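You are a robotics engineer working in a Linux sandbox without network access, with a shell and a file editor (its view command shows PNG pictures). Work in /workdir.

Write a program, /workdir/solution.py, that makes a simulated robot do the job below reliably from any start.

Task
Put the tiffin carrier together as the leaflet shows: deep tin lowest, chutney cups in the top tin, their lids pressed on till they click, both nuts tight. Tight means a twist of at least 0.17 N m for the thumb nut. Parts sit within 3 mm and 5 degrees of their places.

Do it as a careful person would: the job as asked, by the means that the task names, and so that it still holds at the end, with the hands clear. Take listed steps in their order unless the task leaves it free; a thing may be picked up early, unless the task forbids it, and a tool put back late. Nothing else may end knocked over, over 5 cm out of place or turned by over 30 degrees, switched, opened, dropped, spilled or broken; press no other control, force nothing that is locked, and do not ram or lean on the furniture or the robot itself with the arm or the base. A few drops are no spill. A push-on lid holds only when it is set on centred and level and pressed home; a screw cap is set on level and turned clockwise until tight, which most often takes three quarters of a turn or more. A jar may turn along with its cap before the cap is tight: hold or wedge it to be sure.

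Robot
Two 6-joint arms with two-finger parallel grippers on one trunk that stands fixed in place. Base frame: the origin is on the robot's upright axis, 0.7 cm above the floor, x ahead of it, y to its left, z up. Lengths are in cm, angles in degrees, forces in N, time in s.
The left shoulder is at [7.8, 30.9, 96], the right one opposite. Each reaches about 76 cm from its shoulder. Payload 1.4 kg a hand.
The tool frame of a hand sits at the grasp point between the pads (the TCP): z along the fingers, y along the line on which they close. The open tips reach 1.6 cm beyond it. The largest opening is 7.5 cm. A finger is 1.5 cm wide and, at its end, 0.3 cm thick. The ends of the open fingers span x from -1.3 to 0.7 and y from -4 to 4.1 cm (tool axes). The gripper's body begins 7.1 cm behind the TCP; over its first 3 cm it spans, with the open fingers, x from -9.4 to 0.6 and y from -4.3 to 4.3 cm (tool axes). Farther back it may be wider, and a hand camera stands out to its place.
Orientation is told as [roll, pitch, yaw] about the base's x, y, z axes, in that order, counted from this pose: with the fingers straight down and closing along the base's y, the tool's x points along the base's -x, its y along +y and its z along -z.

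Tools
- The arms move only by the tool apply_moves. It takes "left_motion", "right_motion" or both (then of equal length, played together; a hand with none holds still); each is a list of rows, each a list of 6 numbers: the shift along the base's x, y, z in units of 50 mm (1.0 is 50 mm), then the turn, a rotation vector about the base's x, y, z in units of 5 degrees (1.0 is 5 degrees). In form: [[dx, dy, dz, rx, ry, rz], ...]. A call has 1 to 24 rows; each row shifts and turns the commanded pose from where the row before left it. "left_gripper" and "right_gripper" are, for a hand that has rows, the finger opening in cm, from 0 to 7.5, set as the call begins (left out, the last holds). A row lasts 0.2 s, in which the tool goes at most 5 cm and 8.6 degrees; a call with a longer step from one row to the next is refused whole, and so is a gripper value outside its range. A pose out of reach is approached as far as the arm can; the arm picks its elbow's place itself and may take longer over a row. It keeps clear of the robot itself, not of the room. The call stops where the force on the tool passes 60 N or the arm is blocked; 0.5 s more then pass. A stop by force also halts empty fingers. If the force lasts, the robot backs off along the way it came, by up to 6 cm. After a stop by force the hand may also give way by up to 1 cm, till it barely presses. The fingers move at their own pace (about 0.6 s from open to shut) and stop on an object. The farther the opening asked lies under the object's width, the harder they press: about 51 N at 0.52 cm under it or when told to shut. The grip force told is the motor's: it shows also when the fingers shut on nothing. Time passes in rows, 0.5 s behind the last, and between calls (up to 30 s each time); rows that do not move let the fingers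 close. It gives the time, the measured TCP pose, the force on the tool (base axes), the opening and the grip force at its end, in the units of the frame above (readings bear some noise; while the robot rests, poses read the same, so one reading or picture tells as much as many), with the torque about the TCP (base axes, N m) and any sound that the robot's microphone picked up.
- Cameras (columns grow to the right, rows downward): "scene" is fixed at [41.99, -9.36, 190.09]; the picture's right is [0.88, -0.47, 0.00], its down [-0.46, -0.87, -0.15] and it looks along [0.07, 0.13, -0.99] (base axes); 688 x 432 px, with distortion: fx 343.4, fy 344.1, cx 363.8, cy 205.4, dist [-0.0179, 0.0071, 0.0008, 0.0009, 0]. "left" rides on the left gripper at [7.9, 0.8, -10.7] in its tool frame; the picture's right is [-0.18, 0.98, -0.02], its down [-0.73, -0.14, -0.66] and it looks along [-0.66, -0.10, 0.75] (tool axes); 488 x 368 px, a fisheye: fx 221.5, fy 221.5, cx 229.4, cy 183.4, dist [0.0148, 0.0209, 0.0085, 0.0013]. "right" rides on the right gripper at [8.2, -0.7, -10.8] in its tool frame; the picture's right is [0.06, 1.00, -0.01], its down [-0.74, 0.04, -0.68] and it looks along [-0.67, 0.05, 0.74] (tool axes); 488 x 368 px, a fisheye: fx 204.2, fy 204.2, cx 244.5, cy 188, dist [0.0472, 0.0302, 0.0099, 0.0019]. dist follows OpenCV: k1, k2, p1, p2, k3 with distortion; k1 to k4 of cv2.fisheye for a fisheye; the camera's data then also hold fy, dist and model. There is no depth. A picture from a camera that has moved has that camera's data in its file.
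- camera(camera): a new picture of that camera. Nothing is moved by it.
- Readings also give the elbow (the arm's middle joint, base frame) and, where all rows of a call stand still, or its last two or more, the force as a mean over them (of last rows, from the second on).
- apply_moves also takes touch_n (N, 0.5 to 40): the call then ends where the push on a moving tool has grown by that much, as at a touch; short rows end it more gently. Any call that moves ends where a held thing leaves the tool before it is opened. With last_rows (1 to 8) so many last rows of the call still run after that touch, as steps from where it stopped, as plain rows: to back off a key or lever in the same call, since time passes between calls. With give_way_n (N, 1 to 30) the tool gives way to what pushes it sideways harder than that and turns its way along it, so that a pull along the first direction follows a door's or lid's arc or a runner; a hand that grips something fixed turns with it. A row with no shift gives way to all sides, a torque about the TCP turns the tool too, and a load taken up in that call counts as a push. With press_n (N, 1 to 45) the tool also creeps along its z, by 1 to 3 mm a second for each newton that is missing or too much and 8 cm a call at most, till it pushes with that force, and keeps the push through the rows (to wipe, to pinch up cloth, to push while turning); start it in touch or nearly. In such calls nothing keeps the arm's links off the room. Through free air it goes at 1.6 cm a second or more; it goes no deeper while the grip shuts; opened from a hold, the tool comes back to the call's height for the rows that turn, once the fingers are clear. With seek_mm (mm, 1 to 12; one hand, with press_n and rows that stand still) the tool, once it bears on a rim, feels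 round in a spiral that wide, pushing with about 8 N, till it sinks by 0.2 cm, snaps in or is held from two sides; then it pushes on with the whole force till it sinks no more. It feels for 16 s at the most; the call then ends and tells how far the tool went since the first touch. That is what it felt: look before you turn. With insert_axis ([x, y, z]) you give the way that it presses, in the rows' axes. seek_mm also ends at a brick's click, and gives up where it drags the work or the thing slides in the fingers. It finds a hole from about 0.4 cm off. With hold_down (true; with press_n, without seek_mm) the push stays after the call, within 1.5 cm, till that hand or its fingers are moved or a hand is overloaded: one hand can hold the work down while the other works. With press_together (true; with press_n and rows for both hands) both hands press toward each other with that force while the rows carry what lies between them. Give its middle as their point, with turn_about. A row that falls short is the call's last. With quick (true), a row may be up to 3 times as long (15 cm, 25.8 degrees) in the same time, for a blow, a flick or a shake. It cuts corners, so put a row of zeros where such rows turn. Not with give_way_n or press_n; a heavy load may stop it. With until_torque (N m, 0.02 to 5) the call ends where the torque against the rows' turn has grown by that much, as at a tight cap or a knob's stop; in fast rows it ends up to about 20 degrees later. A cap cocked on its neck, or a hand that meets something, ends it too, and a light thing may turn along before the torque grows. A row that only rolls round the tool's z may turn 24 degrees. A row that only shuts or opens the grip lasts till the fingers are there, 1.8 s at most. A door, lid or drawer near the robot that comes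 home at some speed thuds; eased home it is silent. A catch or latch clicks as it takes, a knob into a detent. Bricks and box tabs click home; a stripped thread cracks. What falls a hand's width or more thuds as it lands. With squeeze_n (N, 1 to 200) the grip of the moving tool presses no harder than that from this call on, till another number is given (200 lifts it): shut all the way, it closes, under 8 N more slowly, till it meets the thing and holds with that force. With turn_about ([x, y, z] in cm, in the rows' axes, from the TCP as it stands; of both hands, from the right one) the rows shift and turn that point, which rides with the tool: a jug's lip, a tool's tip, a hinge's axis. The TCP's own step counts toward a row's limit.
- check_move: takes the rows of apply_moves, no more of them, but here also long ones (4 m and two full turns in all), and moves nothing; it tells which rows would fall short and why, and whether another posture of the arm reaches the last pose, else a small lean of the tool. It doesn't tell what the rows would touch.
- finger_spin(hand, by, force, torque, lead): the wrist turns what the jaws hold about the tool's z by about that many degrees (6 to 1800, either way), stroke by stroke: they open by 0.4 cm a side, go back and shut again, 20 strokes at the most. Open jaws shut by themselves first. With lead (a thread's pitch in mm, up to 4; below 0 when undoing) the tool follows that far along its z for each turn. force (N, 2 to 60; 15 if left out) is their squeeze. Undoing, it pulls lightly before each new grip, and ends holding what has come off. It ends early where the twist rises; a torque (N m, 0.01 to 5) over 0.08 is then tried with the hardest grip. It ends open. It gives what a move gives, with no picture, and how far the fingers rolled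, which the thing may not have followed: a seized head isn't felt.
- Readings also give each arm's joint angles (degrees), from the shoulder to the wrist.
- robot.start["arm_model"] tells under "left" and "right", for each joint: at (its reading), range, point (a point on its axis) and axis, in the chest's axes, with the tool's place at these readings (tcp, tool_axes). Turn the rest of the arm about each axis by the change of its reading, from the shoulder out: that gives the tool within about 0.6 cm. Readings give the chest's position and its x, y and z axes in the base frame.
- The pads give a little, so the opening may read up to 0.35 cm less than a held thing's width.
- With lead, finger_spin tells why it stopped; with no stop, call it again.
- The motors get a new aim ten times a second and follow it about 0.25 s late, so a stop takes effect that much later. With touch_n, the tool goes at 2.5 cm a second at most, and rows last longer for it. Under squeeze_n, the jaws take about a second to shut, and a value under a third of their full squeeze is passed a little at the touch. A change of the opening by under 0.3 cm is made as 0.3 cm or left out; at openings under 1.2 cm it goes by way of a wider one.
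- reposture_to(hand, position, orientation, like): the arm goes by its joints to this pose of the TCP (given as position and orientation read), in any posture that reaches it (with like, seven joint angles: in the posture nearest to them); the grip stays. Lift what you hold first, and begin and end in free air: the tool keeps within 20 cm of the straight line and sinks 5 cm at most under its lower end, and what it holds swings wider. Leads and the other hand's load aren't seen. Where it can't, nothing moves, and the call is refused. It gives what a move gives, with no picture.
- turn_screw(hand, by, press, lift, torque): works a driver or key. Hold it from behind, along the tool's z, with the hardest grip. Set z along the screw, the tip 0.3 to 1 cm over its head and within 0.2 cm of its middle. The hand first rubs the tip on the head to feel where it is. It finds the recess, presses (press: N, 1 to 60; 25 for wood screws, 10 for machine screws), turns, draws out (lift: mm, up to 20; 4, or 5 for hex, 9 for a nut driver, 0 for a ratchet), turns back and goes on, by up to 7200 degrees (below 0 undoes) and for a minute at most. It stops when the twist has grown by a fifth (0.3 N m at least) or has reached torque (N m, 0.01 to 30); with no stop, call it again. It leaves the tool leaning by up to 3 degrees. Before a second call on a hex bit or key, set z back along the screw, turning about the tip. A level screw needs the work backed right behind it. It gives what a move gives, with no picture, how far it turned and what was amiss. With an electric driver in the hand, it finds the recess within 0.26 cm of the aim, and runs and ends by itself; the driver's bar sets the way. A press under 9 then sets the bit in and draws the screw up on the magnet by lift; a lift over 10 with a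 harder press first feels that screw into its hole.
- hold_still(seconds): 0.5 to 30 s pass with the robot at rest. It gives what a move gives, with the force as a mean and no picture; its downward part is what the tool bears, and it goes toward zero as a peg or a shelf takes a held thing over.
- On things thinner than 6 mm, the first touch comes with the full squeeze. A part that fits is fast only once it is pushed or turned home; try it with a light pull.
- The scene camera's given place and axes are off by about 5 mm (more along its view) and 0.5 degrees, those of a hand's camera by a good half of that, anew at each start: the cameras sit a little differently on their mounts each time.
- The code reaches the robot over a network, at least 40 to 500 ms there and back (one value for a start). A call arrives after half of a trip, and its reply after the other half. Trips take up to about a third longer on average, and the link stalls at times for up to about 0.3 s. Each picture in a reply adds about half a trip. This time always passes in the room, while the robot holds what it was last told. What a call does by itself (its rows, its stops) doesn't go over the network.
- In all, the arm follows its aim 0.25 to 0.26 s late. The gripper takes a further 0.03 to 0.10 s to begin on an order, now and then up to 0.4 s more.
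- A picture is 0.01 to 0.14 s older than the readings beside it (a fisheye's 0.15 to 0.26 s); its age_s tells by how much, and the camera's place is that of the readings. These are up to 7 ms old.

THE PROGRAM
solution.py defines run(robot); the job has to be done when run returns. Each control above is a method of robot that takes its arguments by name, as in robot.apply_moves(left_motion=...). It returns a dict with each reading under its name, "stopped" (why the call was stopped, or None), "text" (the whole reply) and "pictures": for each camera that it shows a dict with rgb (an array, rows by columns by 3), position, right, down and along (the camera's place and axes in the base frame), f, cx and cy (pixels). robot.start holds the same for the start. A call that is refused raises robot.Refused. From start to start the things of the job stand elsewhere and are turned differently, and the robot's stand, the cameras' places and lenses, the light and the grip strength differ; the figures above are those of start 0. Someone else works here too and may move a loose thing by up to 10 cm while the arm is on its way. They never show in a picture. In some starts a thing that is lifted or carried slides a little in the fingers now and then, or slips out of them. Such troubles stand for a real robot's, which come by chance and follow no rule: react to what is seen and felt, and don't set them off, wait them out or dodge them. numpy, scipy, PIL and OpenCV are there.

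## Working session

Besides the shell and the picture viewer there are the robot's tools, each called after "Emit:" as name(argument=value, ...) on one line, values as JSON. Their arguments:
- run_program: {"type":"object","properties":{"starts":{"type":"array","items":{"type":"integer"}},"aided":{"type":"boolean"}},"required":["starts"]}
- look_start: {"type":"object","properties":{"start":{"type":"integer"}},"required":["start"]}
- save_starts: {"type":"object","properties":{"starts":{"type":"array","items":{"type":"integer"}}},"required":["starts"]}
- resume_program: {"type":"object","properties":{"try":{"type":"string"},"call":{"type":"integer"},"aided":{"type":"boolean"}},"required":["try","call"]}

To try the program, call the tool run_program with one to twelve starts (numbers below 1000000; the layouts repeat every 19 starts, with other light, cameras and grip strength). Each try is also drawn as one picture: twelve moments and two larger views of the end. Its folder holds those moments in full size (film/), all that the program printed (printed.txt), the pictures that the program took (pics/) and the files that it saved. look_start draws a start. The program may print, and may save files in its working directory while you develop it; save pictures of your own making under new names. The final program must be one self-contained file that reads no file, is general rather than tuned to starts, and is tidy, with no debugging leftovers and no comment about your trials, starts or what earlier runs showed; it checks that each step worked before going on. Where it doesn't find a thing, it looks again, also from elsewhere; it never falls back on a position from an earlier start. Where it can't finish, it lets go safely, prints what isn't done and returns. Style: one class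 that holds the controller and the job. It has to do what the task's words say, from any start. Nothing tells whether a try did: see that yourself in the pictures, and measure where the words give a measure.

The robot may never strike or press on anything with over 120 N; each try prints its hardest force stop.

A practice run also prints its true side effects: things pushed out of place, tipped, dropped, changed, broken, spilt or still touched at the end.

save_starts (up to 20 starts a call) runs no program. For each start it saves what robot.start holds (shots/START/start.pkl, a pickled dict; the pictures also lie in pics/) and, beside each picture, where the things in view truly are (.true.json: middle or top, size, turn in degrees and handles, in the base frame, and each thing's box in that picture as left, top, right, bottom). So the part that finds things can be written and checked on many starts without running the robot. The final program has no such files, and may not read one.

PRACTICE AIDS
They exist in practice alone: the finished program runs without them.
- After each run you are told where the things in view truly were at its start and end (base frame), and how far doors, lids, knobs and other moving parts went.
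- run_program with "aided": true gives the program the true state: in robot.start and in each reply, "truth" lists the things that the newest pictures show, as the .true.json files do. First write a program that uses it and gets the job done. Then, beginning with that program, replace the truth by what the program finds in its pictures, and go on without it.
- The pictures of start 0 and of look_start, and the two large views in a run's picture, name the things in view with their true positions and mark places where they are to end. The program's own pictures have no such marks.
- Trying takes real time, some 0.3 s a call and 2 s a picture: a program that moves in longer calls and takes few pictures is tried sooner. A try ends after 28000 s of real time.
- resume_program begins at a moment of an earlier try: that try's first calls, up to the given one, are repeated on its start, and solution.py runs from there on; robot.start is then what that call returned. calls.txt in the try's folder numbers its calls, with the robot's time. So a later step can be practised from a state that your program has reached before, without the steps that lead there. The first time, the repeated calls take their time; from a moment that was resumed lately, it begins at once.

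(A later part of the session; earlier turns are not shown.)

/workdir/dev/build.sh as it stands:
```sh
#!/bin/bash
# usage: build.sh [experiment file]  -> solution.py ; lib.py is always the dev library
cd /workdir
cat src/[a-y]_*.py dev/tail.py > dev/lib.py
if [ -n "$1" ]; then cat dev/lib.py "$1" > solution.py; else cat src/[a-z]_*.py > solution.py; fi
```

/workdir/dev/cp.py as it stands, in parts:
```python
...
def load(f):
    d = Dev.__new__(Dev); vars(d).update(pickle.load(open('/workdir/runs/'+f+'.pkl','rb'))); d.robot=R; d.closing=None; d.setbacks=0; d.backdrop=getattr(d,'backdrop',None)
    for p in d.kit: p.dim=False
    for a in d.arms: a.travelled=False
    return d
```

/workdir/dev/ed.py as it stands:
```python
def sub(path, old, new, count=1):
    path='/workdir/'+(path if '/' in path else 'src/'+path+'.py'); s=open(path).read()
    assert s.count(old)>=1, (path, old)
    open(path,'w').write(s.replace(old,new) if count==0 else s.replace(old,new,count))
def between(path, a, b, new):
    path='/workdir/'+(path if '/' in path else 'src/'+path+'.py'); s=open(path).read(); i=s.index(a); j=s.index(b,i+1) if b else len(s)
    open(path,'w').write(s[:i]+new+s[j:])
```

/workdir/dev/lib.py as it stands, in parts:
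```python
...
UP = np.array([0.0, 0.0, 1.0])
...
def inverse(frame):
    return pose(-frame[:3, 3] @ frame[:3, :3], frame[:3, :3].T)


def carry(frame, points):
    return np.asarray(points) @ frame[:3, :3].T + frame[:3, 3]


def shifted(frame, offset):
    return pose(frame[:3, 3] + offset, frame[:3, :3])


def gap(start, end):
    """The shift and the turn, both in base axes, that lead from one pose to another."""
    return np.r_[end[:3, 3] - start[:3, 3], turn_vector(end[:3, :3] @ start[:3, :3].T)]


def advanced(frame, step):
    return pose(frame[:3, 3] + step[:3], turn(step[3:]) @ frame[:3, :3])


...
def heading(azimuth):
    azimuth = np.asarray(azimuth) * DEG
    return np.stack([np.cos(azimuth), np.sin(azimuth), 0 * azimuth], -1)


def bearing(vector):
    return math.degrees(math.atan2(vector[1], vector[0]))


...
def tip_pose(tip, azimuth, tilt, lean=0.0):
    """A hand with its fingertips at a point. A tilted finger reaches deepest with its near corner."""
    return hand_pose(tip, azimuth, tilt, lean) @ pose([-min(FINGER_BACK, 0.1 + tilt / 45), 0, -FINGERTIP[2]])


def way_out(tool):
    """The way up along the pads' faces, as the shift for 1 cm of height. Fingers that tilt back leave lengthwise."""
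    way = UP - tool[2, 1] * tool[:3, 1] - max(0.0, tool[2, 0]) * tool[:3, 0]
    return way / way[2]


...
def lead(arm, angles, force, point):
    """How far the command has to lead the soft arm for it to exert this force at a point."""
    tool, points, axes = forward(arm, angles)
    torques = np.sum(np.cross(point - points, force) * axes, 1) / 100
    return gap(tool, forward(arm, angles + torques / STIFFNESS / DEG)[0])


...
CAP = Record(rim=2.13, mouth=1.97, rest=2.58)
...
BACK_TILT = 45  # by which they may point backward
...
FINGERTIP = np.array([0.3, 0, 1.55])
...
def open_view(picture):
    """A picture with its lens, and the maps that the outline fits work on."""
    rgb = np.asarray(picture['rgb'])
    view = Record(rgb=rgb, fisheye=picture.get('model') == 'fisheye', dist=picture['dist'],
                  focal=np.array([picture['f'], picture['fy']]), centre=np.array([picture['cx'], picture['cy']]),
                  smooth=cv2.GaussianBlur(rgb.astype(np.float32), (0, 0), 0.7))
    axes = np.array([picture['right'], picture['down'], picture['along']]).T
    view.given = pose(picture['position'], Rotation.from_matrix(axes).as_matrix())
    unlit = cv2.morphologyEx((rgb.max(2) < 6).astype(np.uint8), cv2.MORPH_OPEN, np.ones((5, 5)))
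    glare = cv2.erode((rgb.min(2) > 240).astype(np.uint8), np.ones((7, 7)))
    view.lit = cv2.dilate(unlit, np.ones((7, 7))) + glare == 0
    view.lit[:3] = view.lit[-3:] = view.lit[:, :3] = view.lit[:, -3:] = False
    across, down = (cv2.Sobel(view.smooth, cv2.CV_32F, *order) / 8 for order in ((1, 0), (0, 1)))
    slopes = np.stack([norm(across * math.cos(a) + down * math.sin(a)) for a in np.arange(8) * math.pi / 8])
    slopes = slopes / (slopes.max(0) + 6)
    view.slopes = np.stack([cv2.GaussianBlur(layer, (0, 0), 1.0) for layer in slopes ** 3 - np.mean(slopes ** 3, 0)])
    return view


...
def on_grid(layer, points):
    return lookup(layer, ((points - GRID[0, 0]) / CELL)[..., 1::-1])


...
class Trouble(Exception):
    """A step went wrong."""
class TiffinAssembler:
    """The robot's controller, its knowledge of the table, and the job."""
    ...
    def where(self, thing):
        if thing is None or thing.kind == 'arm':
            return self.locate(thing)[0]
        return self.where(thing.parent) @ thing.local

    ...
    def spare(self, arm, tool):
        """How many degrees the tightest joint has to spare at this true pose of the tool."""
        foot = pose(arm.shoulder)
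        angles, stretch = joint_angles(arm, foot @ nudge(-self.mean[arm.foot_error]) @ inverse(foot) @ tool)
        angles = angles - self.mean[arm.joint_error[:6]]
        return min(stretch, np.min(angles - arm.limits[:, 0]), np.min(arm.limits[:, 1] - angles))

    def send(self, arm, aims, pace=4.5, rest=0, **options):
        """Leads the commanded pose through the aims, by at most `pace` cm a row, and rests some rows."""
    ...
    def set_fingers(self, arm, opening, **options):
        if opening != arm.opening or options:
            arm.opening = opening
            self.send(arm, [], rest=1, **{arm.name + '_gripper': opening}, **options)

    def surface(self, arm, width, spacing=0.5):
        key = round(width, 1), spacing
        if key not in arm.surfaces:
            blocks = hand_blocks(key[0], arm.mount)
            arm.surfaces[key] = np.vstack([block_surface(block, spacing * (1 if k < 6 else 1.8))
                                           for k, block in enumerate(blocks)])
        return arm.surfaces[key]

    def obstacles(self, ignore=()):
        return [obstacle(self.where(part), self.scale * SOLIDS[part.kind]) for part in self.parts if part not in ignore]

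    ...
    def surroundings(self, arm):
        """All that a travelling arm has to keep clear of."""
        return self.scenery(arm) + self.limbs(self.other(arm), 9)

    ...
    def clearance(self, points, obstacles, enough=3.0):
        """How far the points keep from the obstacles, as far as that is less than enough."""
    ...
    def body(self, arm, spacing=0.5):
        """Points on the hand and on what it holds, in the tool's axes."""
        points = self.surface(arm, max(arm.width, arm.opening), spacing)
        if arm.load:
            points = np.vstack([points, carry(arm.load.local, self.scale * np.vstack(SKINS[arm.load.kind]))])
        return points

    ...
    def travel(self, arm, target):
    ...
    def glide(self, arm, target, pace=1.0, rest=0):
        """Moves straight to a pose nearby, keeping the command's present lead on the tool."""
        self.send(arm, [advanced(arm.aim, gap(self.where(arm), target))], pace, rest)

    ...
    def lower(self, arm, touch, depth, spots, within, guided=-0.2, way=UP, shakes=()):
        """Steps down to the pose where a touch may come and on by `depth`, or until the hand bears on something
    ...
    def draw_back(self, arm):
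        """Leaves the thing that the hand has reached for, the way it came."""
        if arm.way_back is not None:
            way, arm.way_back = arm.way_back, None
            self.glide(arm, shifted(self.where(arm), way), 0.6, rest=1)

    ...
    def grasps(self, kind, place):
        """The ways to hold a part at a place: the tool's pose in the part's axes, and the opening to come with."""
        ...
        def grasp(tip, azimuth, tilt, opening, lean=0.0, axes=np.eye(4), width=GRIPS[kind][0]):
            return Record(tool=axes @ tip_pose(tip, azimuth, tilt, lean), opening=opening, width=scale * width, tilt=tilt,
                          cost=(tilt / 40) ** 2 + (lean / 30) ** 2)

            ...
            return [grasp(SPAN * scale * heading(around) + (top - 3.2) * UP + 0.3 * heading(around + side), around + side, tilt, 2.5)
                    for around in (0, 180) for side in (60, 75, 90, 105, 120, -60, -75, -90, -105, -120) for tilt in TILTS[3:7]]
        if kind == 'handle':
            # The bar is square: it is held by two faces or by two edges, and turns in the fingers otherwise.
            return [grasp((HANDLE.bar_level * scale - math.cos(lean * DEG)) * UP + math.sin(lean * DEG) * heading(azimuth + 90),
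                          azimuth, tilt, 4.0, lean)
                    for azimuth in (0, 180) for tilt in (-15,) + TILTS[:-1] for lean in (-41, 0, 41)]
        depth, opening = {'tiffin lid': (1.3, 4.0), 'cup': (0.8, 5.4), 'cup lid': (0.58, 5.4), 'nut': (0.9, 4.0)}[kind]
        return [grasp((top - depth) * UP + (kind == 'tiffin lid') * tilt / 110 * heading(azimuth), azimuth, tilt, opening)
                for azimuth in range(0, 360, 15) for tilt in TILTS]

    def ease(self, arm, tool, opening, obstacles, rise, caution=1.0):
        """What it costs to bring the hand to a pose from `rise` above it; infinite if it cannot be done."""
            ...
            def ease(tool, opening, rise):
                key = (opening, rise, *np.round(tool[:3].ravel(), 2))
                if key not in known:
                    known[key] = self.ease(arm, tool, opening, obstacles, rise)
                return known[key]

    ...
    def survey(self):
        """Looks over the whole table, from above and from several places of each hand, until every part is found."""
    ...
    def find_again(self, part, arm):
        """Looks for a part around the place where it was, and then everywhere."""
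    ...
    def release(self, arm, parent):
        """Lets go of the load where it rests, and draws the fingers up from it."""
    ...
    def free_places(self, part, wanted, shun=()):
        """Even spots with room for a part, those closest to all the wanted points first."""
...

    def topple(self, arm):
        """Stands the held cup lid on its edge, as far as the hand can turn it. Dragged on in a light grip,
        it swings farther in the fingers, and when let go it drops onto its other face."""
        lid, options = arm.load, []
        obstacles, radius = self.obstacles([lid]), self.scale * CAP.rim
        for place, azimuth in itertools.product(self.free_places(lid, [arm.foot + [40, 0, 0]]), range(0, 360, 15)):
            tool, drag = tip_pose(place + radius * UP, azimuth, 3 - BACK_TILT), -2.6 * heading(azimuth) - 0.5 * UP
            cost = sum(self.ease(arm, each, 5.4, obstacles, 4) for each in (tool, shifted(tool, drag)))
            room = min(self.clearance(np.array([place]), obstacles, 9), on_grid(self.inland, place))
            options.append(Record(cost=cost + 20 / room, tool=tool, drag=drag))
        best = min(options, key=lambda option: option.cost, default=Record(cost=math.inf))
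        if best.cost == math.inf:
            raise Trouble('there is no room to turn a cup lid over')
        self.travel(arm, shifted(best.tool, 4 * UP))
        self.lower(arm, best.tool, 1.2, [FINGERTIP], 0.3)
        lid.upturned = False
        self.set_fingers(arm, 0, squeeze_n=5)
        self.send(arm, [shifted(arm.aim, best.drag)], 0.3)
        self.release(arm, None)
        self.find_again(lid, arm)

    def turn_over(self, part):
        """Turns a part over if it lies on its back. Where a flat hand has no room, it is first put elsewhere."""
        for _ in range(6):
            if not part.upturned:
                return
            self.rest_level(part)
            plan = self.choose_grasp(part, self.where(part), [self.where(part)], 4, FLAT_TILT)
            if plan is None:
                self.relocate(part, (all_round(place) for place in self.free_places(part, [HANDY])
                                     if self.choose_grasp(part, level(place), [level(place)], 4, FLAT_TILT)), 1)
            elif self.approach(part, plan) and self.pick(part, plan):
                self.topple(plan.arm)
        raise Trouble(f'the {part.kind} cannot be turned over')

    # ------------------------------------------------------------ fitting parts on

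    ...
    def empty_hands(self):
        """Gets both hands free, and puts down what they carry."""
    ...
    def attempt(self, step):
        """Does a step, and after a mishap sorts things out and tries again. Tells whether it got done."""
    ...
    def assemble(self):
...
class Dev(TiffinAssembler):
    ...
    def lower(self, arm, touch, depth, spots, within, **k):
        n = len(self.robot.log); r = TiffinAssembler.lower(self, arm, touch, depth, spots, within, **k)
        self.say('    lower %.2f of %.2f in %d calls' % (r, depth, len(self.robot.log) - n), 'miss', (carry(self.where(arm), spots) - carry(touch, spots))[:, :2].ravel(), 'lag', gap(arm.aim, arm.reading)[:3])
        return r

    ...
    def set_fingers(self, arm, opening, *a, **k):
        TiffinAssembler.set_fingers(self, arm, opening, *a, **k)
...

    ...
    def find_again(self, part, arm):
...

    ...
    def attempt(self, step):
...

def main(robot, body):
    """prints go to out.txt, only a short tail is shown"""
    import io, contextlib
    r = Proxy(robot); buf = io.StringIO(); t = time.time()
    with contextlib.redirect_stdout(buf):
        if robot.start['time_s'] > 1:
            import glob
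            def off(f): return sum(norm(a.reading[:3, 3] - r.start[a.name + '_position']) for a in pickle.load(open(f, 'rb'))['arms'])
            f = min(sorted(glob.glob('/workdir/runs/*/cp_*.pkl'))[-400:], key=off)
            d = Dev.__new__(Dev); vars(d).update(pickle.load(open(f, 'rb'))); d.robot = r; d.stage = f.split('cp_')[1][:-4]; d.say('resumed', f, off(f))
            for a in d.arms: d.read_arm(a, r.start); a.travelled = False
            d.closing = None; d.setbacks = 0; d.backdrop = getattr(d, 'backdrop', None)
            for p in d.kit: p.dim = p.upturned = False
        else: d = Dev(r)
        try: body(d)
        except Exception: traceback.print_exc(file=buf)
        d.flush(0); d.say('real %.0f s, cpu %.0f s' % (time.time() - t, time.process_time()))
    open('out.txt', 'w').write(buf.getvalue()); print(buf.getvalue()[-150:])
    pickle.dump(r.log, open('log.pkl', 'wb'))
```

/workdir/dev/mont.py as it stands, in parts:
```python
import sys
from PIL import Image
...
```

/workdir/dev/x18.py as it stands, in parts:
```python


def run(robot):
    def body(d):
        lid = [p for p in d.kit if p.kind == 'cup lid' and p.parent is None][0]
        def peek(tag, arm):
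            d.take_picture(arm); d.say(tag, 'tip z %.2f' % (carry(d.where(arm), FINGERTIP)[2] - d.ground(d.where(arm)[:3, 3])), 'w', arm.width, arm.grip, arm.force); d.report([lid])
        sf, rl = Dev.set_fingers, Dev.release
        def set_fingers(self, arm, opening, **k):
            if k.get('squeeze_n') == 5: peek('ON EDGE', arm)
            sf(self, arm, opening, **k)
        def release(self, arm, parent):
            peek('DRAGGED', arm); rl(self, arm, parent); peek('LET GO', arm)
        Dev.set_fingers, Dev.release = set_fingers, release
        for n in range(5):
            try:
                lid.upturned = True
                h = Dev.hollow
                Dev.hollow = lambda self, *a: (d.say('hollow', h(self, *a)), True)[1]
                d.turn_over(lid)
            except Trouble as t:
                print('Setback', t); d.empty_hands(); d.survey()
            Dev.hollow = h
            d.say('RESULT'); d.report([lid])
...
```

```bash
cd /workdir; grep -v "follow\|lower\|  try\|plan cup lid 8 None\|^  File\|^    " runs/040_start153/out.txt | cut -c1-150 | head -80; ls runs/040_start153/ov_* | awk -F'ov_' '{n=$2+0; printf "%d ", n}'
```

```text
[0] resumed /workdir/runs/039_start153/cp_10.pkl 0.0396811878506757
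[0] plan cup lid 8 right cost 13.2 tilt 54 0.2s
[4] HOLLOW
[4] hollow True
[15] HOLLOW
[15] hollow True
[27]   shut 4.29 15.3
[52] ON EDGE tip z 2.09 w 4.29 15.6 [-1.6  1.6  3.9]
[52] cup lid     true [42.9, -52.0, 75.8] -36.0 84 err [ 0.    0.02 -0.12] yaw -8.8 tilt 97.0
[53]   shut 4.32 7.9
[56] DRAGGED tip z 1.77 w 4.32 3.9 [-4.4 -1.   8.3]
[56] cup lid     true [44.4, -50.9, 75.5] -88.0 130 err [ 0.08  0.14 -0.14] yaw 42.8 tilt 97.4
[61] LET GO tip z 4.94 w 5.02 0.0 [-0.3 -0.1 -0.9]
[61] cup lid     true [44.4, -51.1, 74.0] -120.0 180 err [0.04 0.27 1.5 ] yaw 74.8 tilt 97.6
[61] FIND AGAIN cup lid
[71]   discover cup lid [ 44.48 -51.06  73.2 ]
[71] cup lid     true [44.4, -51.1, 74.0] -120.0 180 err [ 0.13 -0.01 -0.55] yaw -59.9 tilt 3.2
[71] RESULT
[71] cup lid     true [44.4, -51.1, 74.0] -120.0 180 err [ 0.13 -0.01 -0.55] yaw -59.9 tilt 3.2
[71] plan cup lid 8 right cost 2.7 tilt 49 0.0s
[75] HOLLOW
[75] hollow True
[85] HOLLOW
[85] hollow True
[97]   shut 4.19 14.2
[118] ON EDGE tip z 1.65 w 4.19 14.1 [-0.7  1.2  0.4]
[118] cup lid     true [42.8, -52.0, 75.7] 136.0 89 err [ 0.11 -0.13 -0.35] yaw -6.6 tilt 91.5
[119]   shut 4.19 7.4
[122] DRAGGED tip z 1.59 w 4.19 6.8 [-1.1 -3.6  3.8]
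[122] cup lid     true [44.6, -51.1, 75.7] 134.0 90 err [ 0.23  0.02 -0.42] yaw -7.3 tilt 92.0
[127] LET GO tip z 4.75 w 4.9 0.0 [ 0.3 -0.6 -0.9]
[127] cup lid     true [44.4, -50.9, 75.8] 134.0 90 err [ 0.38 -0.27 -0.47] yaw -7.7 tilt 92.1
[127] FIND AGAIN cup lid
[137]   discover cup lid False
[170]   discover cup lid False
[204]   discover cup lid False
[238]   discover cup lid False
Setback not found: cup lid
[272]   discover cup lid False
[306]   discover cup lid False
[340]   discover cup lid False
Traceback (most recent call last):
<run_path>.Trouble: not found: cup lid

During handling of the above exception, another exception occurred:

Traceback (most recent call last):
<run_path>.Trouble: not found: cup lid
[340] real 454 s, cpu 67 s
4 15 30 52 56 61 65 68 71 75 85 100 118 122 127 131 134 137 138 141 144 147 150 153 157 160 163 166 169 172 175 178 181 184 187 191 194 197 200 203 206 209 212 215 218 221 225 228 231 234 237 240 243 246 249 252 255 259 262 265 268 271 274 277 280 283 286 289 293 296 299 302 305 308 311 314 317 320 323 327 330 333 336 339 
```

```bash
cd /workdir/dev; cat > e.py <<'EOF'
from ed import *
sub('h_handle','-2.6 * heading(azimuth) - 0.5 * UP','3.5 * heading(azimuth) - 0.5 * UP')
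sub('h_handle','''        self.set_fingers(arm, 0, squeeze_n=5)
        self.send(arm, [shifted(arm.aim, best.drag)], 0.3)
''','''        self.set_fingers(arm, 0, squeeze_n=4)
        bearing_down = lead(arm, arm.angles, -10 * UP, carry(arm.reading, FINGERTIP))
        self.send(arm, [shifted(advanced(arm.reading, bearing_down), best.drag)], 0.3)
''')
sub('dev/x18.py',"== 5","== 4")
sub('dev/x18.py',"range(5)","range(7)")
sub('dev/x18.py',"print('Setback', t); d.empty_hands(); d.survey()","print('Setback', t); break")
sub('dev/x18.py',"        sf, rl =","        Dev.survey = lambda self: 1 / 0\n        sf, rl =")
EOF
python e.py; cd ..; bash dev/build.sh dev/x18.py; cp dev/lib.py dev/libs/lib041.py
```

```text
(no output)
```

Emit:
resume_program(try="039_start153", call=987, aided=true)

```text
start 153: the program ran to its end; ended at 1013 s after 12 calls; force stops 0; side effects: tf deep is still touched; picture: runs/041_start153/film.png
truly, at the start (base frame, cm): tiffin frame middle [59.0, -10.8, 81.7], turned -91.0 degrees; deep tiffin tin middle [52.9, 6.2, 77.3], turned 41.0 degrees; shallow tiffin tin middle [55.2, 23.2, 76.4], turned 164.0 degrees; top tiffin tin middle [69.1, 5.9, 77.0], turned -54.0 degrees; tiffin lid middle [74.4, 24.2, 75.7], turned 174.0 degrees; tiffin handle middle [45.9, -35.9, 76.9], turned -71.0 degrees; chutney cup middle [68.9, -47.7, 75.2], turned 124.0 degrees; chutney cup middle [43.8, -18.1, 75.2], turned 96.0 degrees; chutney cup middle [40.5, -29.7, 75.6], turned 105.0 degrees; cup lid middle [43.7, -10.7, 74.0], turned -135.0 degrees; cup lid middle [53.6, -30.5, 74.9], turned -15.0 degrees; cup lid middle [36.6, -40.6, 74.0], turned 179.0 degrees; thumb nut middle [52.8, -39.8, 75.1], turned 148.0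 degrees; thumb nut middle [57.5, -28.1, 75.1], turned -51.0 degrees; cup board middle [54.5, -33.3, 74.0], turned -99.0 degrees; tin board middle [62.4, 15.1, 74.0], turned -99.0 degrees
truly, at the end (base frame, cm): tiffin frame middle [49.1, -11.5, 81.7], turned -104.0 degrees; deep tiffin tin middle [49.2, -11.6, 77.4], turned 76.0 degrees; shallow tiffin tin middle [49.1, -11.5, 81.8], turned 77.0 degrees; top tiffin tin middle [49.1, -11.5, 85.8], turned -103.0 degrees; tiffin lid middle [74.4, 24.2, 75.7], turned 174.0 degrees; tiffin handle middle [45.9, -35.9, 76.9], turned -71.0 degrees; chutney cup middle [50.1, -14.5, 85.5], turned 79.0 degrees; chutney cup middle [51.3, -9.1, 85.5], turned 121.0 degrees; chutney cup middle [46.1, -10.7, 85.5], turned 79.0 degrees; cup lid middle [51.3, -9.1, 87.0], turned 167.0 degrees; cup lid middle [55.1, -17.6, 74.0], turned 122.0 degrees; cup lid middle [46.1, -10.7, 87.0], turned -172.0 degrees; thumb nut middle [52.8, -39.8, 75.1], turned 147.0 degrees; thumb nut middle [57.5, -28.2, 75.1], turned -51.0 degrees; cup board middle [54.5, -33.3, 74.0], turned -99.0 degrees; tin board middle [62.4, 15.1, 74.0], turned -99.0 degrees
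truly, parts that move: brown carton back wall turns from 90 (shut) to 0 (open) degrees: 178 at the start, 178 to 178 on the way, 178 at the end; brown carton back bottom flap turns from 90 (shut) to 0 (open) degrees: 0 at the start, 0 to 0 on the way, 0 at the end
er -3.86 of 0.00 in 3 calls miss [-0.12  0.03] lag [-0.38  0.04  3.08]
Setback the fingers do not get down around the cup lid
[12] real 28 s, cpu 5 s
```

```bash
cd /workdir; grep -v "follow\|lower\|  try\|plan cup lid 8 None\|^  File\|^    \|HOLLOW\|FIND\|discover\|RESULT" runs/041_start153/out.txt | uniq | cut -c1-130 | head -100
```

```text
[0] resumed /workdir/runs/039_start153/cp_10.pkl 0.0396811878506757
[0] plan cup lid 8 right cost 13.2 tilt 54 0.2s
[4] hollow True
[9] hollow True
Setback the fingers do not get down around the cup lid
[12] real 28 s, cpu 5 s
```

```bash
cd /workdir/dev; cat > t102.py <<'EOF'
from lib import *
class R: log=[0]; truth=None
d=Dev.__new__(Dev); vars(d).update(pickle.load(open('/workdir/runs/039_start153/cp_10.pkl','rb'))); d.robot=R()
lid=[p for p in d.kit if p.kind=='cup lid' and p.parent is None][0]; P=d.where(lid); print(P[:3,3], inverse(d.where(d.frame))@P[:,3])
ob=d.obstacles([lid]); out=[]
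for arm in d.arms:
    for g in d.grasps(lid.kind,P):
        T=P@g.tool; c=d.ease(arm,T,g.opening,ob,5)
        rooms=[d.clearance(carry(shifted(T,h*way_out(T)),d.surface(arm,g.opening)),ob) for h in (0,1.5,3,4.5)]
        if rooms[0]>0.1 and d.spare(arm,T)>0: out.append((c+g.cost,arm.name,g.tilt,int(bearing(T[:3,2])),int(d.spare(arm,T)),np.array(rooms)))
for o in sorted(out,key=lambda o:o[0])[:12]: print(*o)
EOF
OMP_NUM_THREADS=1 python t102.py 2>&1 | tail -14; cut -c1-150 ../runs/041_start153/out.txt; rm -f /tmp/m.png; python mont.py /tmp/m.png 1 0.7 ../runs/041_start153/ov_0009.jpg
```

```text
[ 55.02 -17.62  73.16] [-4.49 -7.1  -0.22  1.  ]
7.660500158629102 right 54 90 28 [0.33 0.26 0.26 0.27]
[0] resumed /workdir/runs/039_start153/cp_10.pkl 0.0396811878506757
[0] plan cup lid 8 right cost 13.2 tilt 54 0.2s
[4]     follow cup lid 0.58/88 0.63/88 moved [0.   0.   0.07] [-0.6  0.5  0. ] 
[4] HOLLOW
[4] hollow True
[7]     lower -2.17 of 0.00 in 3 calls miss [-0.18  0.06] lag [-0.3   0.04  1.72]
[9]     follow cup lid 0.65/92 0.65/92 moved [ 0.03  0.01 -0.02] [-0.1  0.2 -0. ] 
[9] HOLLOW
[9] hollow True
[12]     lower -3.86 of 0.00 in 3 calls miss [-0.12  0.03] lag [-0.38  0.04  3.08]
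Setback the fingers do not get down around the cup lid
[12] real 28 s, cpu 5 s
```

View /tmp/m.png

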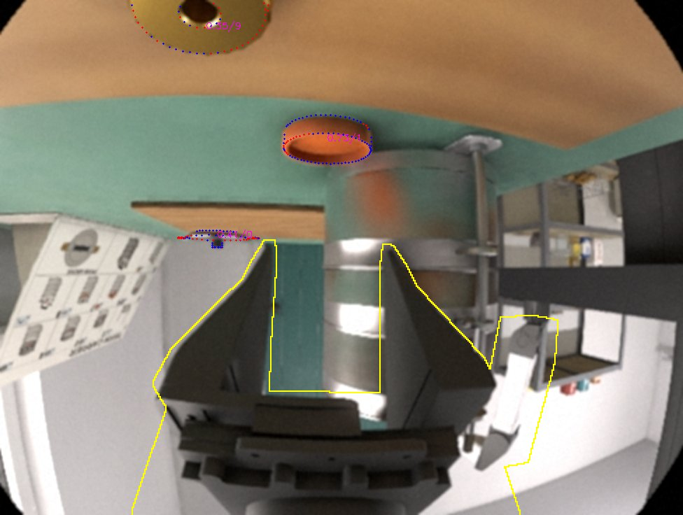

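```bash
cd /workdir/dev; cat > e.py <<'EOF'
from ed import *
sub('dev/x18.py',"print('Setback', t); break","print('Setback', t); d.empty_hands()")
sub('dev/x18.py',"range(7)","range(8)")
EOF
python e.py; cd ..; bash dev/build.sh dev/x18.py; cp dev/lib.py dev/libs/lib042.py
```

```text
(no output)
```

Emit:
resume_program(try="039_start153", call=987, aided=true)

```text
start 153: the program ran to its end; ended at 1517 s after 484 calls; force stops 0; side effects: none; picture: runs/042_start153/film.png
truly, at the start (base frame, cm): tiffin frame middle [59.0, -10.8, 81.7], turned -91.0 degrees; deep tiffin tin middle [52.9, 6.2, 77.3], turned 41.0 degrees; shallow tiffin tin middle [55.2, 23.2, 76.4], turned 164.0 degrees; top tiffin tin middle [69.1, 5.9, 77.0], turned -54.0 degrees; tiffin lid middle [74.4, 24.2, 75.7], turned 174.0 degrees; tiffin handle middle [45.9, -35.9, 76.9], turned -71.0 degrees; chutney cup middle [68.9, -47.7, 75.2], turned 124.0 degrees; chutney cup middle [43.8, -18.1, 75.2], turned 96.0 degrees; chutney cup middle [40.5, -29.7, 75.6], turned 105.0 degrees; cup lid middle [43.7, -10.7, 74.0], turned -135.0 degrees; cup lid middle [53.6, -30.5, 74.9], turned -15.0 degrees; cup lid middle [36.6, -40.6, 74.0], turned 179.0 degrees; thumb nut middle [52.8, -39.8, 75.1], turned 148.0 degrees; thumb nut middle [57.5, -28.1, 75.1], turned -51.0 degrees; cup board middle [54.5, -33.3, 74.0], turned -99.0 degrees; tin board middle [62.4, 15.1, 74.0], turned -99.0 degrees
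truly, at the end (base frame, cm): tiffin frame middle [49.1, -11.5, 81.7], turned -104.0 degrees; deep tiffin tin middle [49.2, -11.5, 77.4], turned 76.0 degrees; shallow tiffin tin middle [49.1, -11.4, 81.8], turned 76.0 degrees; top tiffin tin middle [49.1, -11.4, 85.8], turned -104.0 degrees; tiffin lid middle [74.4, 24.2, 75.7], turned 174.0 degrees; tiffin handle middle [45.9, -35.9, 76.9], turned -71.0 degrees; chutney cup middle [50.0, -14.5, 85.5], turned 79.0 degrees; chutney cup middle [51.3, -9.1, 85.5], turned 121.0 degrees; chutney cup middle [46.1, -10.7, 85.5], turned 79.0 degrees; cup lid middle [51.3, -9.1, 87.0], turned 167.0 degrees; cup lid middle [41.9, -53.0, 75.8], turned -51.0 degrees; cup lid middle [46.1, -10.7, 87.0], turned -172.0 degrees; thumb nut middle [52.8, -39.8, 75.1], turned 147.0 degrees; thumb nut middle [57.5, -28.2, 75.1], turned -51.0 degrees; cup board middle [54.5, -33.3, 74.0], turned -99.0 degrees
truly, parts that move: brown carton back wall turns from 90 (shut) to 0 (open) degrees: 178 at the start, 178 to 178 on the way, 178 at the end; brown carton back bottom flap turns from 90 (shut) to 0 (open) degrees: 0 at the start, 0 to 0 on the way, 0 at the end
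7, in <lambda>
    Dev.survey = lambda self: 1 / 0
                              ~~^~~
ZeroDivisionError: division by zero
[484] real 487 s, cpu 28 s
```

```bash
cd /workdir; grep -v "follow\|lower\|  try\|plan cup lid 8 None\|^  File\|^    \|HOLLOW\|FIND\|discover\|RESULT\|shut" runs/042_start153/out.txt | uniq | sed 's/ err .*//' | cut -c1-130 | head -100
```

```text
[0] resumed /workdir/runs/039_start153/cp_10.pkl 0.0396811878506757
[0] plan cup lid 8 right cost 13.2 tilt 54 0.2s
[4] hollow True
[13] hollow True
[51] ON EDGE tip z 2.02 w 4.29 10.7 [-2.   1.8  3.5]
[51] cup lid     true [43.0, -51.8, 75.8] -43.0 88
[55] DRAGGED tip z 1.26 w 4.32 6.6 [ 1.7  5.9 11.8]
[55] cup lid     true [41.4, -53.0, 75.5] 2.0 47
[60] LET GO tip z 4.43 w 5.02 0.0 [ 0.1 -0.1 -1.3]
[60] cup lid     true [41.4, -53.2, 74.0] 28.0 0
[70] cup lid     true [41.4, -53.2, 74.0] 28.0 0
[70] plan cup lid 8 right cost 2.7 tilt 49 0.0s
[74] hollow False
[84] hollow True
[124] ON EDGE tip z 1.81 w 4.19 13.6 [-1.1  1.8  3.5]
[124] cup lid     true [42.8, -52.0, 75.7] -46.0 91
[128] DRAGGED tip z 1.53 w 4.19 6.4 [ 4.   5.9 11.8]
[128] cup lid     true [41.4, -53.0, 75.8] -44.0 102
[133] LET GO tip z 4.64 w 4.9 0.0 [ 0.8 -0.7  0.1]
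[133] cup lid     true [40.3, -54.2, 74.0] -56.0 180
[143] cup lid     true [40.3, -54.2, 74.0] -56.0 180
[143] plan cup lid 8 right cost 2.7 tilt 49 0.0s
[147] hollow True
[156] hollow True
[190] ON EDGE tip z 2.12 w 4.16 11.6 [-1.3  1.3  5.3]
[190] cup lid     true [43.0, -52.0, 75.7] -37.0 88
[194] DRAGGED tip z 1.00 w 4.19 3.9 [ 2.9  5.3 10.4]
[194] cup lid     true [41.3, -53.5, 75.3] 27.0 40
[199] LET GO tip z 4.23 w 4.9 0.2 [-0.3  0.7 -0.3]
[199] cup lid     true [40.9, -53.9, 74.0] 23.0 0
[209] cup lid     true [40.9, -53.9, 74.0] 23.0 0
[209] plan cup lid 8 right cost 2.7 tilt 49 0.0s
[213] hollow False
[223] hollow True
[261] ON EDGE tip z 1.93 w 4.29 10.1 [-0.4  1.3  3.4]
[261] cup lid     true [42.7, -52.1, 75.8] -46.0 90
[265] DRAGGED tip z 1.17 w 4.22 3.8 [ 1.6  5.7 10.3]
[265] cup lid     true [40.8, -53.5, 75.4] -48.0 135
[270] LET GO tip z 4.35 w 4.93 0.0 [ 0.4  0.6 -0.5]
[270] cup lid     true [40.6, -53.7, 74.0] -67.0 180
[280] cup lid     true [40.6, -53.7, 74.0] -67.0 180
[280] plan cup lid 8 right cost 2.7 tilt 49 0.0s
[284] hollow True
[293] hollow True
[331] ON EDGE tip z 1.90 w 4.22 14.7 [-1.5  2.   4.2]
[331] cup lid     true [42.9, -51.8, 75.8] -43.0 90
[335] DRAGGED tip z 1.16 w 4.22 4.4 [ 3.1  3.8 11.6]
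[335] cup lid     true [41.3, -53.1, 75.5] 24.0 51
[340] LET GO tip z 4.42 w 4.9 0.0 [ 0.   0.4 -0.8]
[340] cup lid     true [41.2, -53.2, 74.0] 32.0 0
[350] cup lid     true [41.2, -53.2, 74.0] 32.0 0
[350] plan cup lid 8 right cost 2.7 tilt 49 0.0s
[354] hollow False
[363] hollow True
[396] ON EDGE tip z 1.75 w 4.16 16.2 [-0.2  1.9  3.3]
[396] cup lid     true [42.9, -51.9, 75.7] -45.0 91
[400] DRAGGED tip z 1.32 w 4.19 4.9 [2.6 4.6 9.6]
[400] cup lid     true [41.3, -53.0, 75.8] -47.0 106
[405] LET GO tip z 4.73 w 4.9 0.2 [ 0.  -1.2 -0.1]
[405] cup lid     true [40.2, -54.2, 74.0] -58.0 180
[415] cup lid     true [40.2, -54.2, 74.0] -58.0 180
[415] plan cup lid 8 right cost 2.7 tilt 49 0.0s
[419] hollow True
[428] hollow True
[465] ON EDGE tip z 1.93 w 4.13 14.6 [-1.2  1.1  3.7]
[465] cup lid     true [43.0, -51.9, 75.7] -38.0 88
[469] DRAGGED tip z 1.68 w 4.16 8.7 [ 2.3  4.2 12.5]
[469] cup lid     true [41.6, -52.8, 75.7] -18.0 83
[474] LET GO tip z 4.81 w 4.86 0.1 [ 0.5  0.8 -1.8]
[474] cup lid     true [41.9, -53.0, 75.8] -51.0 90
Traceback (most recent call last):
ZeroDivisionError: division by zero
[484] real 487 s, cpu 28 s
```

```bash
cd /workdir/dev; cat > e.py <<'EOF'
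from ed import *
between('h_handle','''    def topple(self, arm):''','''    def turn_over(self, part):''','''    def topple(self, arm):
        """Stands the held cup lid on its edge, which is as far as a hand can turn it, and drags it in a light grip,
        so that it swings on in the fingers. In case it stays standing, the fingertips then sweep over it."""
        lid = arm.load
        obstacles = self.obstacles([lid])

        def tool(spot, ahead, tilt):
            place, azimuth = spot
            return tip_pose(place + self.scale * CAP.rim * UP + ahead * heading(azimuth), azimuth, tilt)

        def cost(spot):
            room = min(self.clearance(spot[0][None], obstacles, 9), on_grid(self.inland, spot[0]))
            return 40 / room + sum(self.ease(arm, tool(spot, ahead, tilt), 5.4, obstacles, 4)
                                   for ahead in (-3, 3) for tilt in (3 - BACK_TILT, 0))

        best = min(itertools.product(self.free_places(lid, [arm.foot + [40, 0, 0]]), range(0, 360, 15)), key=cost, default=None)
        if best is None or cost(best) == math.inf:
            raise Trouble('there is no room to turn a cup lid over')
        on_edge, way = tool(best, -3, 3 - BACK_TILT), heading(best[1])
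        self.travel(arm, shifted(on_edge, 4 * UP))
        self.lower(arm, on_edge, 1.2, [FINGERTIP], 0.3)
        lid.upturned = False
        self.set_fingers(arm, 0, squeeze_n=3)
        pressed = advanced(arm.reading, lead(arm, arm.angles, -10 * UP, carry(arm.reading, FINGERTIP)))
        self.send(arm, [shifted(pressed, 4.5 * way - 0.5 * UP)], 0.3)
        sweep = shifted(tool(best, -5.5, 0), gap(on_edge, self.where(arm))[:3] * [1, 1, 0] + UP)
        self.release(arm, None)
        self.glide(arm, shifted(sweep, 5 * UP))
        self.set_fingers(arm, 0, squeeze_n=200)
        self.lower(arm, sweep, 0, [FINGERTIP], 0.3)
        arm.way_back = 4 * UP
        self.glide(arm, shifted(sweep, 5.5 * way), 0.4)
        self.draw_back(arm)
        self.find_again(lid, arm)

''')
sub('dev/x18.py',"== 4","== 3")
sub('dev/x18.py',"range(8)","range(5)")
sub('dev/x18.py',"            sf(self, arm, opening, **k)","            sf(self, arm, opening, **({} if k.get('squeeze_n') == 3 and d.firm else k))")
sub('dev/x18.py',"                lid.upturned = True","                lid.upturned = True; d.firm = n in (2, 4)")
sub('dev/x18.py',"    main(robot, body)","        d.firm = False; lid.upturned = True; Dev.hollow = lambda *a: True; d.turn_over(lid); Dev.hollow = h; del Dev.survey; d.last = 12; d.assemble()\n    main(robot, body)")
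EOF
python e.py; cd ..; bash dev/build.sh dev/x18.py; cp dev/lib.py dev/libs/lib043.py
```

```text
(no output)
```

Emit:
resume_program(try="039_start153", call=987, aided=true)

```text
start 153: the program ran to its end; ended at 1019 s after 16 calls; force stops 0; side effects: tf flat is still touched; picture: runs/043_start153/film.png
truly, at the start (base frame, cm): tiffin frame middle [59.0, -10.8, 81.7], turned -91.0 degrees; deep tiffin tin middle [52.9, 6.2, 77.3], turned 41.0 degrees; shallow tiffin tin middle [55.2, 23.2, 76.4], turned 164.0 degrees; top tiffin tin middle [69.1, 5.9, 77.0], turned -54.0 degrees; tiffin lid middle [74.4, 24.2, 75.7], turned 174.0 degrees; tiffin handle middle [45.9, -35.9, 76.9], turned -71.0 degrees; chutney cup middle [68.9, -47.7, 75.2], turned 124.0 degrees; chutney cup middle [43.8, -18.1, 75.2], turned 96.0 degrees; chutney cup middle [40.5, -29.7, 75.6], turned 105.0 degrees; cup lid middle [43.7, -10.7, 74.0], turned -135.0 degrees; cup lid middle [53.6, -30.5, 74.9], turned -15.0 degrees; cup lid middle [36.6, -40.6, 74.0], turned 179.0 degrees; thumb nut middle [52.8, -39.8, 75.1], turned 148.0 degrees; thumb nut middle [57.5, -28.1, 75.1], turned -51.0 degrees; cup board middle [54.5, -33.3, 74.0], turned -99.0 degrees; tin board middle [62.4, 15.1, 74.0], turned -99.0 degrees
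truly, at the end (base frame, cm): tiffin frame middle [49.1, -11.5, 81.7], turned -104.0 degrees; deep tiffin tin middle [49.1, -11.5, 77.4], turned 76.0 degrees; shallow tiffin tin middle [49.1, -11.4, 81.8], turned 76.0 degrees; top tiffin tin middle [49.1, -11.4, 85.8], turned -104.0 degrees; tiffin lid middle [74.4, 24.2, 75.7], turned 174.0 degrees; tiffin handle middle [45.9, -35.9, 76.9], turned -71.0 degrees; chutney cup middle [50.0, -14.5, 85.5], turned 79.0 degrees; chutney cup middle [46.0, -10.7, 85.5], turned 78.0 degrees; cup lid middle [51.3, -9.1, 87.0], turned 166.0 degrees; cup lid middle [55.1, -17.6, 74.0], turned 122.0 degrees; cup lid middle [46.0, -10.7, 87.0], turned -172.0 degrees; thumb nut middle [52.8, -39.8, 75.1], turned 147.0 degrees; thumb nut middle [57.5, -28.2, 75.1], turned -51.0 degrees; cup board middle [54.5, -33.3, 74.0], turned -99.0 degrees; tin board middle [62.4, 15.1, 74.0], turned -99.0 degrees
truly, parts that move: brown carton back wall turns from 90 (shut) to 0 (open) degrees: 178 at the start, 178 to 178 on the way, 178 at the end; brown carton back bottom flap turns from 90 (shut) to 0 (open) degrees: 0 at the start, 0 to 0 on the way, 0 at the end
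, in travel
    raise Trouble(f'the {arm.name} arm finds no free path')
<run_path>.Trouble: the right arm finds no free path
[16] real 49 s, cpu 17 s
```

```bash
cd /workdir; grep -v "follow\|lower\|  try\|plan .* None\|^  File\|^    \|FIND\|discover\|RESULT\|shut\|hollow\|shake\|] frame" runs/043_start153/out.txt | uniq | sed 's/ err .*//' | cut -c1-130 | head -120
```

```text
[0] resumed /workdir/runs/039_start153/cp_10.pkl 0.0396811878506757
[0] plan cup lid 8 right cost 13.2 tilt 54 0.2s
[4] HOLLOW
Setback the fingers do not get down around the cup lid
[16] DETOUR 2.5 False 4s
[16] DETOUR 1.2 False 4s
[16] DETOUR 0.4 False 4s
Traceback (most recent call last):
<run_path>.Trouble: the fingers do not get down around the cup lid

During handling of the above exception, another exception occurred:

Traceback (most recent call last):
<run_path>.Trouble: the right arm finds no free path
[16] real 49 s, cpu 17 s
```

```bash
cd /workdir/dev; cat > e.py <<'EOF'
from ed import *
sub('e_motion','''        raise Trouble(f'the {arm.name} arm finds no free path')
''','''        self.sidestep(arm)
        raise Trouble(f'the {arm.name} arm finds no free path')

    def sidestep(self, arm):
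        """Edges a hand away from what it all but touches."""
        obstacles, points = self.surroundings(arm), carry(self.where(arm), self.body(arm))
        step = max(1.5 * heading(np.arange(0, 360, 30)), key=lambda step: self.clearance(points + step, obstacles))
        if self.clearance(points, obstacles) < 0.6 < self.clearance(points + step, obstacles):
            self.glide(arm, shifted(self.where(arm), step), 0.5)
''')
sub('f_grasp','''        return [grasp((top - depth) * UP + (kind''','''        opening -= 0.5 * (self.setbacks % 2)  # a cramped place may have been the trouble
        return [grasp((top - depth) * UP + (kind''')
sub('dev/x18.py',"print('Setback', t); d.empty_hands()","print('Setback', t); TiffinAssembler.attempt(d, d.empty_hands)")
sub('dev/x18.py',"d.firm = n in (2, 4)","d.firm = n in (2, 4); d.setbacks = int(n == 0)")
sub('dev/x18.py',"Dev.survey = lambda self: 1 / 0","Dev.survey = lambda self: 1 / (len(self.parts) == len(self.kit))")
EOF
python e.py; cd ..; bash dev/build.sh dev/x18.py; cp dev/lib.py dev/libs/lib044.py
```

```text
(no output)
```

Emit:
resume_program(try="039_start153", call=987, aided=true)

```text
start 153: the program ran to its end; ended at 1806 s after 751 calls; force stops 0; side effects: none; picture: runs/044_start153/film.png
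truly, at the start (base frame, cm): tiffin frame middle [59.0, -10.8, 81.7], turned -91.0 degrees; deep tiffin tin middle [52.9, 6.2, 77.3], turned 41.0 degrees; shallow tiffin tin middle [55.2, 23.2, 76.4], turned 164.0 degrees; top tiffin tin middle [69.1, 5.9, 77.0], turned -54.0 degrees; tiffin lid middle [74.4, 24.2, 75.7], turned 174.0 degrees; tiffin handle middle [45.9, -35.9, 76.9], turned -71.0 degrees; chutney cup middle [68.9, -47.7, 75.2], turned 124.0 degrees; chutney cup middle [43.8, -18.1, 75.2], turned 96.0 degrees; chutney cup middle [40.5, -29.7, 75.6], turned 105.0 degrees; cup lid middle [43.7, -10.7, 74.0], turned -135.0 degrees; cup lid middle [53.6, -30.5, 74.9], turned -15.0 degrees; cup lid middle [36.6, -40.6, 74.0], turned 179.0 degrees; thumb nut middle [52.8, -39.8, 75.1], turned 148.0 degrees; thumb nut middle [57.5, -28.1, 75.1], turned -51.0 degrees; cup board middle [54.5, -33.3, 74.0], turned -99.0 degrees; tin board middle [62.4, 15.1, 74.0], turned -99.0 degrees
truly, at the end (base frame, cm): tiffin frame middle [49.1, -11.5, 81.7], turned -104.0 degrees; deep tiffin tin middle [49.2, -11.5, 77.4], turned 76.0 degrees; shallow tiffin tin middle [49.1, -11.5, 81.8], turned 77.0 degrees; top tiffin tin middle [49.1, -11.5, 85.8], turned -104.0 degrees; tiffin lid middle [49.1, -11.5, 89.0], turned -104.0 degrees; tiffin handle middle [45.9, -35.9, 76.9], turned -71.0 degrees; thumb nut middle [52.8, -39.8, 75.1], turned 147.0 degrees; thumb nut middle [57.5, -28.2, 75.1], turned -51.0 degrees; cup board middle [54.5, -33.3, 74.0], turned -99.0 degrees; tin board middle [62.4, 15.1, 74.0], turned -99.0 degrees
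truly, parts that move: brown carton back wall turns from 90 (shut) to 0 (open) degrees: 178 at the start, 178 to 178 on the way, 178 at the end; brown carton back bottom flap turns from 90 (shut) to 0 (open) degrees: 0 at the start, 0 to 0 on the way, 0 at the end
.1, -11.5, 81.7] -104.0 0 err [ 0.02 -0.04 -0.27] yaw 0.2 tilt 0.3
[751] CHECKPOINT 12
The tiffin carrier is put together.
[751] real 854 s, cpu 43 s
```

```bash
cd /workdir; grep -v "follow\|lower\|  try\|plan .* None\|^  File\|^    \|FIND\|discover\|RESULT\|shut\|hollow\|HOLLOW\|shake\|] frame" runs/044_start153/out.txt | uniq | sed 's/ err .*//' | cut -c1-100 | head -120
```

```text
[0] resumed /workdir/runs/039_start153/cp_10.pkl 0.0396811878506757
[0] plan cup lid 8 right cost 12.8 tilt 54 0.2s
[52] ON EDGE tip z 1.90 w 4.29 13.5 [-2.   1.9  3.7]
[52] cup lid     true [45.1, -49.6, 75.8] -35.0 83
[56] DRAGGED tip z 1.08 w 4.32 5.2 [ 3.8  5.4 13.4]
[56] cup lid     true [42.7, -51.9, 75.4] 5.0 44
[61] LET GO tip z 4.23 w 5.02 0.1 [ 0.1 -0.5 -0.9]
[61] cup lid     true [42.5, -52.0, 74.0] 11.0 0
[85] cup lid     true [42.5, -52.0, 74.0] 11.0 0
[85] plan cup lid 8 right cost 2.7 tilt 49 0.0s
[135] ON EDGE tip z 1.88 w 4.29 15.8 [-1.4  0.8  4.8]
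[135] cup lid     true [45.0, -49.7, 75.8] -45.0 91
[140] DRAGGED tip z 0.92 w 4.29 4.5 [ 4.1  5.9 12. ]
[140] cup lid     true [42.5, -52.1, 75.2] -39.0 143
[145] LET GO tip z 4.09 w 4.99 0.1 [ 0.2  0.3 -1.3]
[145] cup lid     true [42.3, -52.2, 74.0] -36.0 180
[169] cup lid     true [42.3, -52.2, 74.0] -36.0 180
[169] plan cup lid 8 right cost 2.7 tilt 49 0.0s
[221] ON EDGE tip z 1.83 w 4.22 15.7 [-1.4  1.8  4.2]
[221] cup lid     true [45.0, -49.9, 75.8] -44.0 89
[225] DRAGGED tip z 1.28 w 4.19 13.3 [ 4.5  2.9 11.4]
[225] cup lid     true [42.3, -51.9, 75.5] -6.0 51
[230] LET GO tip z 4.47 w 4.9 0.1 [ 0.2  0.1 -0.3]
[230] cup lid     true [41.8, -52.5, 74.0] 3.0 0
[254] cup lid     true [41.8, -52.5, 74.0] 3.0 0
[254] plan cup lid 8 right cost 2.7 tilt 49 0.0s
[306] ON EDGE tip z 1.76 w 4.19 14.1 [-2.8  1.4  5.8]
[306] cup lid     true [45.0, -49.8, 75.7] -45.0 92
[311] DRAGGED tip z 1.34 w 4.19 3.8 [ 6.   2.3 13.7]
[311] cup lid     true [42.7, -51.9, 75.7] -40.0 116
[316] LET GO tip z 4.57 w 4.9 0.1 [ 0.9 -0.7 -1.2]
[316] cup lid     true [42.1, -52.2, 74.0] -31.0 180
[340] cup lid     true [42.1, -52.2, 74.0] -31.0 180
[340] plan cup lid 8 right cost 2.7 tilt 49 0.0s
[392] ON EDGE tip z 1.83 w 4.16 14.4 [-2.3  1.5  5. ]
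[392] cup lid     true [45.0, -49.7, 75.7] -42.0 87
[396] DRAGGED tip z 1.57 w 4.16 14.4 [ 4.1  3.5 12. ]
[396] cup lid     true [43.0, -51.5, 75.7] -40.0 87
[401] LET GO tip z 4.78 w 4.86 0.0 [ 0.8 -0.2 -0.9]
[401] cup lid     true [44.3, -49.5, 74.0] -74.0 180
[424] cup lid     true [44.3, -49.5, 74.0] -74.0 180
[424] plan cup lid 8 right cost 2.7 tilt 49 0.0s
[473] ON EDGE tip z 1.88 w 4.29 16.3 [-0.5  1.7  3.5]
[473] cup lid     true [45.4, -49.8, 75.8] 135.0 87
[477] DRAGGED tip z 1.13 w 4.32 5.1 [ 4.2  3.  11.5]
[477] cup lid     true [42.8, -52.1, 75.5] 134.0 45
[482] LET GO tip z 4.34 w 5.02 0.1 [-0.7  0.3 -1.5]
[482] cup lid     true [42.6, -52.2, 74.0] 139.0 0
[505] cup lid     true [42.6, -52.2, 74.0] 139.0 0
[505] STEP 11 close_cup [0] t=1549
[505] plan cup lid 8 right cost 2.7 tilt 0 0.6s
[571]   seat error cup lid [0.14 0.07] z/s 12.95
[571] cup lid     true [50.0, -14.4, 87.1] 19.0 1
[572] DRAGGED tip z 13.12 w 4.22 16.0 [1.5 0.  1. ]
[572] cup lid     true [50.0, -14.4, 87.1] 19.0 1
[577] LET GO tip z 16.36 w 4.93 0.0 [-0.7 -0.1 -0.3]
[577] cup lid     true [50.0, -14.5, 87.1] 19.0 0
[581]   seat error cup lid [0.12 0.03] z/s 12.91
[581] cup lid     true [50.0, -14.5, 87.1] 19.0 0
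[617]  !! None heard: snap
[620] CHECKPOINT 11
[620] STEP 12 thread ['tiffin lid'] t=1677
[620] plan tiffin lid 2 left cost 3.5 tilt 54 0.1s
[620] plan tiffin lid 2 left cost 3.3 tilt 54 0.1s
[620] plan tiffin lid 2 right cost 2.2 tilt 30 0.2s
[620] plan tiffin lid 2 left cost 3.3 tilt 54 0.1s
[620] plan tiffin lid 2 right cost 2.2 tilt 37 0.1s
[620] plan tiffin lid 2 left cost 3.3 tilt 54 0.1s
[620] plan tiffin lid 2 right cost 2.4 tilt 37 0.2s
[665] DRAGGED tip z 1.57 w 2.02 59.0 [-1.8  0.8  1.4]
[665] cup lid     true [49.9, -14.5, 87.0] 19.0 0
[670] LET GO tip z 4.50 w 2.72 0.0 [-0.3 -1.4 -0.3]
[670] cup lid     true [49.9, -14.5, 87.0] 19.0 0
[671] plan tiffin lid 2 right cost 2.2 tilt 30 0.2s
[740]   seat error tiffin lid [0.13 0.12] z/s 14.16
[740] tiffin lid  true [49.1, -11.5, 89.1] -104.0 0
[741] DRAGGED tip z 15.62 w 2.02 59.4 [2.2 0.5 0.7]
[741] cup lid     true [49.9, -14.5, 87.0] 19.0 0
[746] LET GO tip z 18.71 w 2.72 0.1 [ 0.2 -0.3 -0.4]
[746] cup lid     true [49.9, -14.5, 87.0] 19.0 0
[750]   seat error tiffin lid [0.1  0.03] z/s 14.12
[750] tiffin lid  true [49.1, -11.5, 89.0] -104.0 0
[751] CHECKPOINT 12
The tiffin carrier is put together.
[751] real 854 s, cpu 43 s
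```

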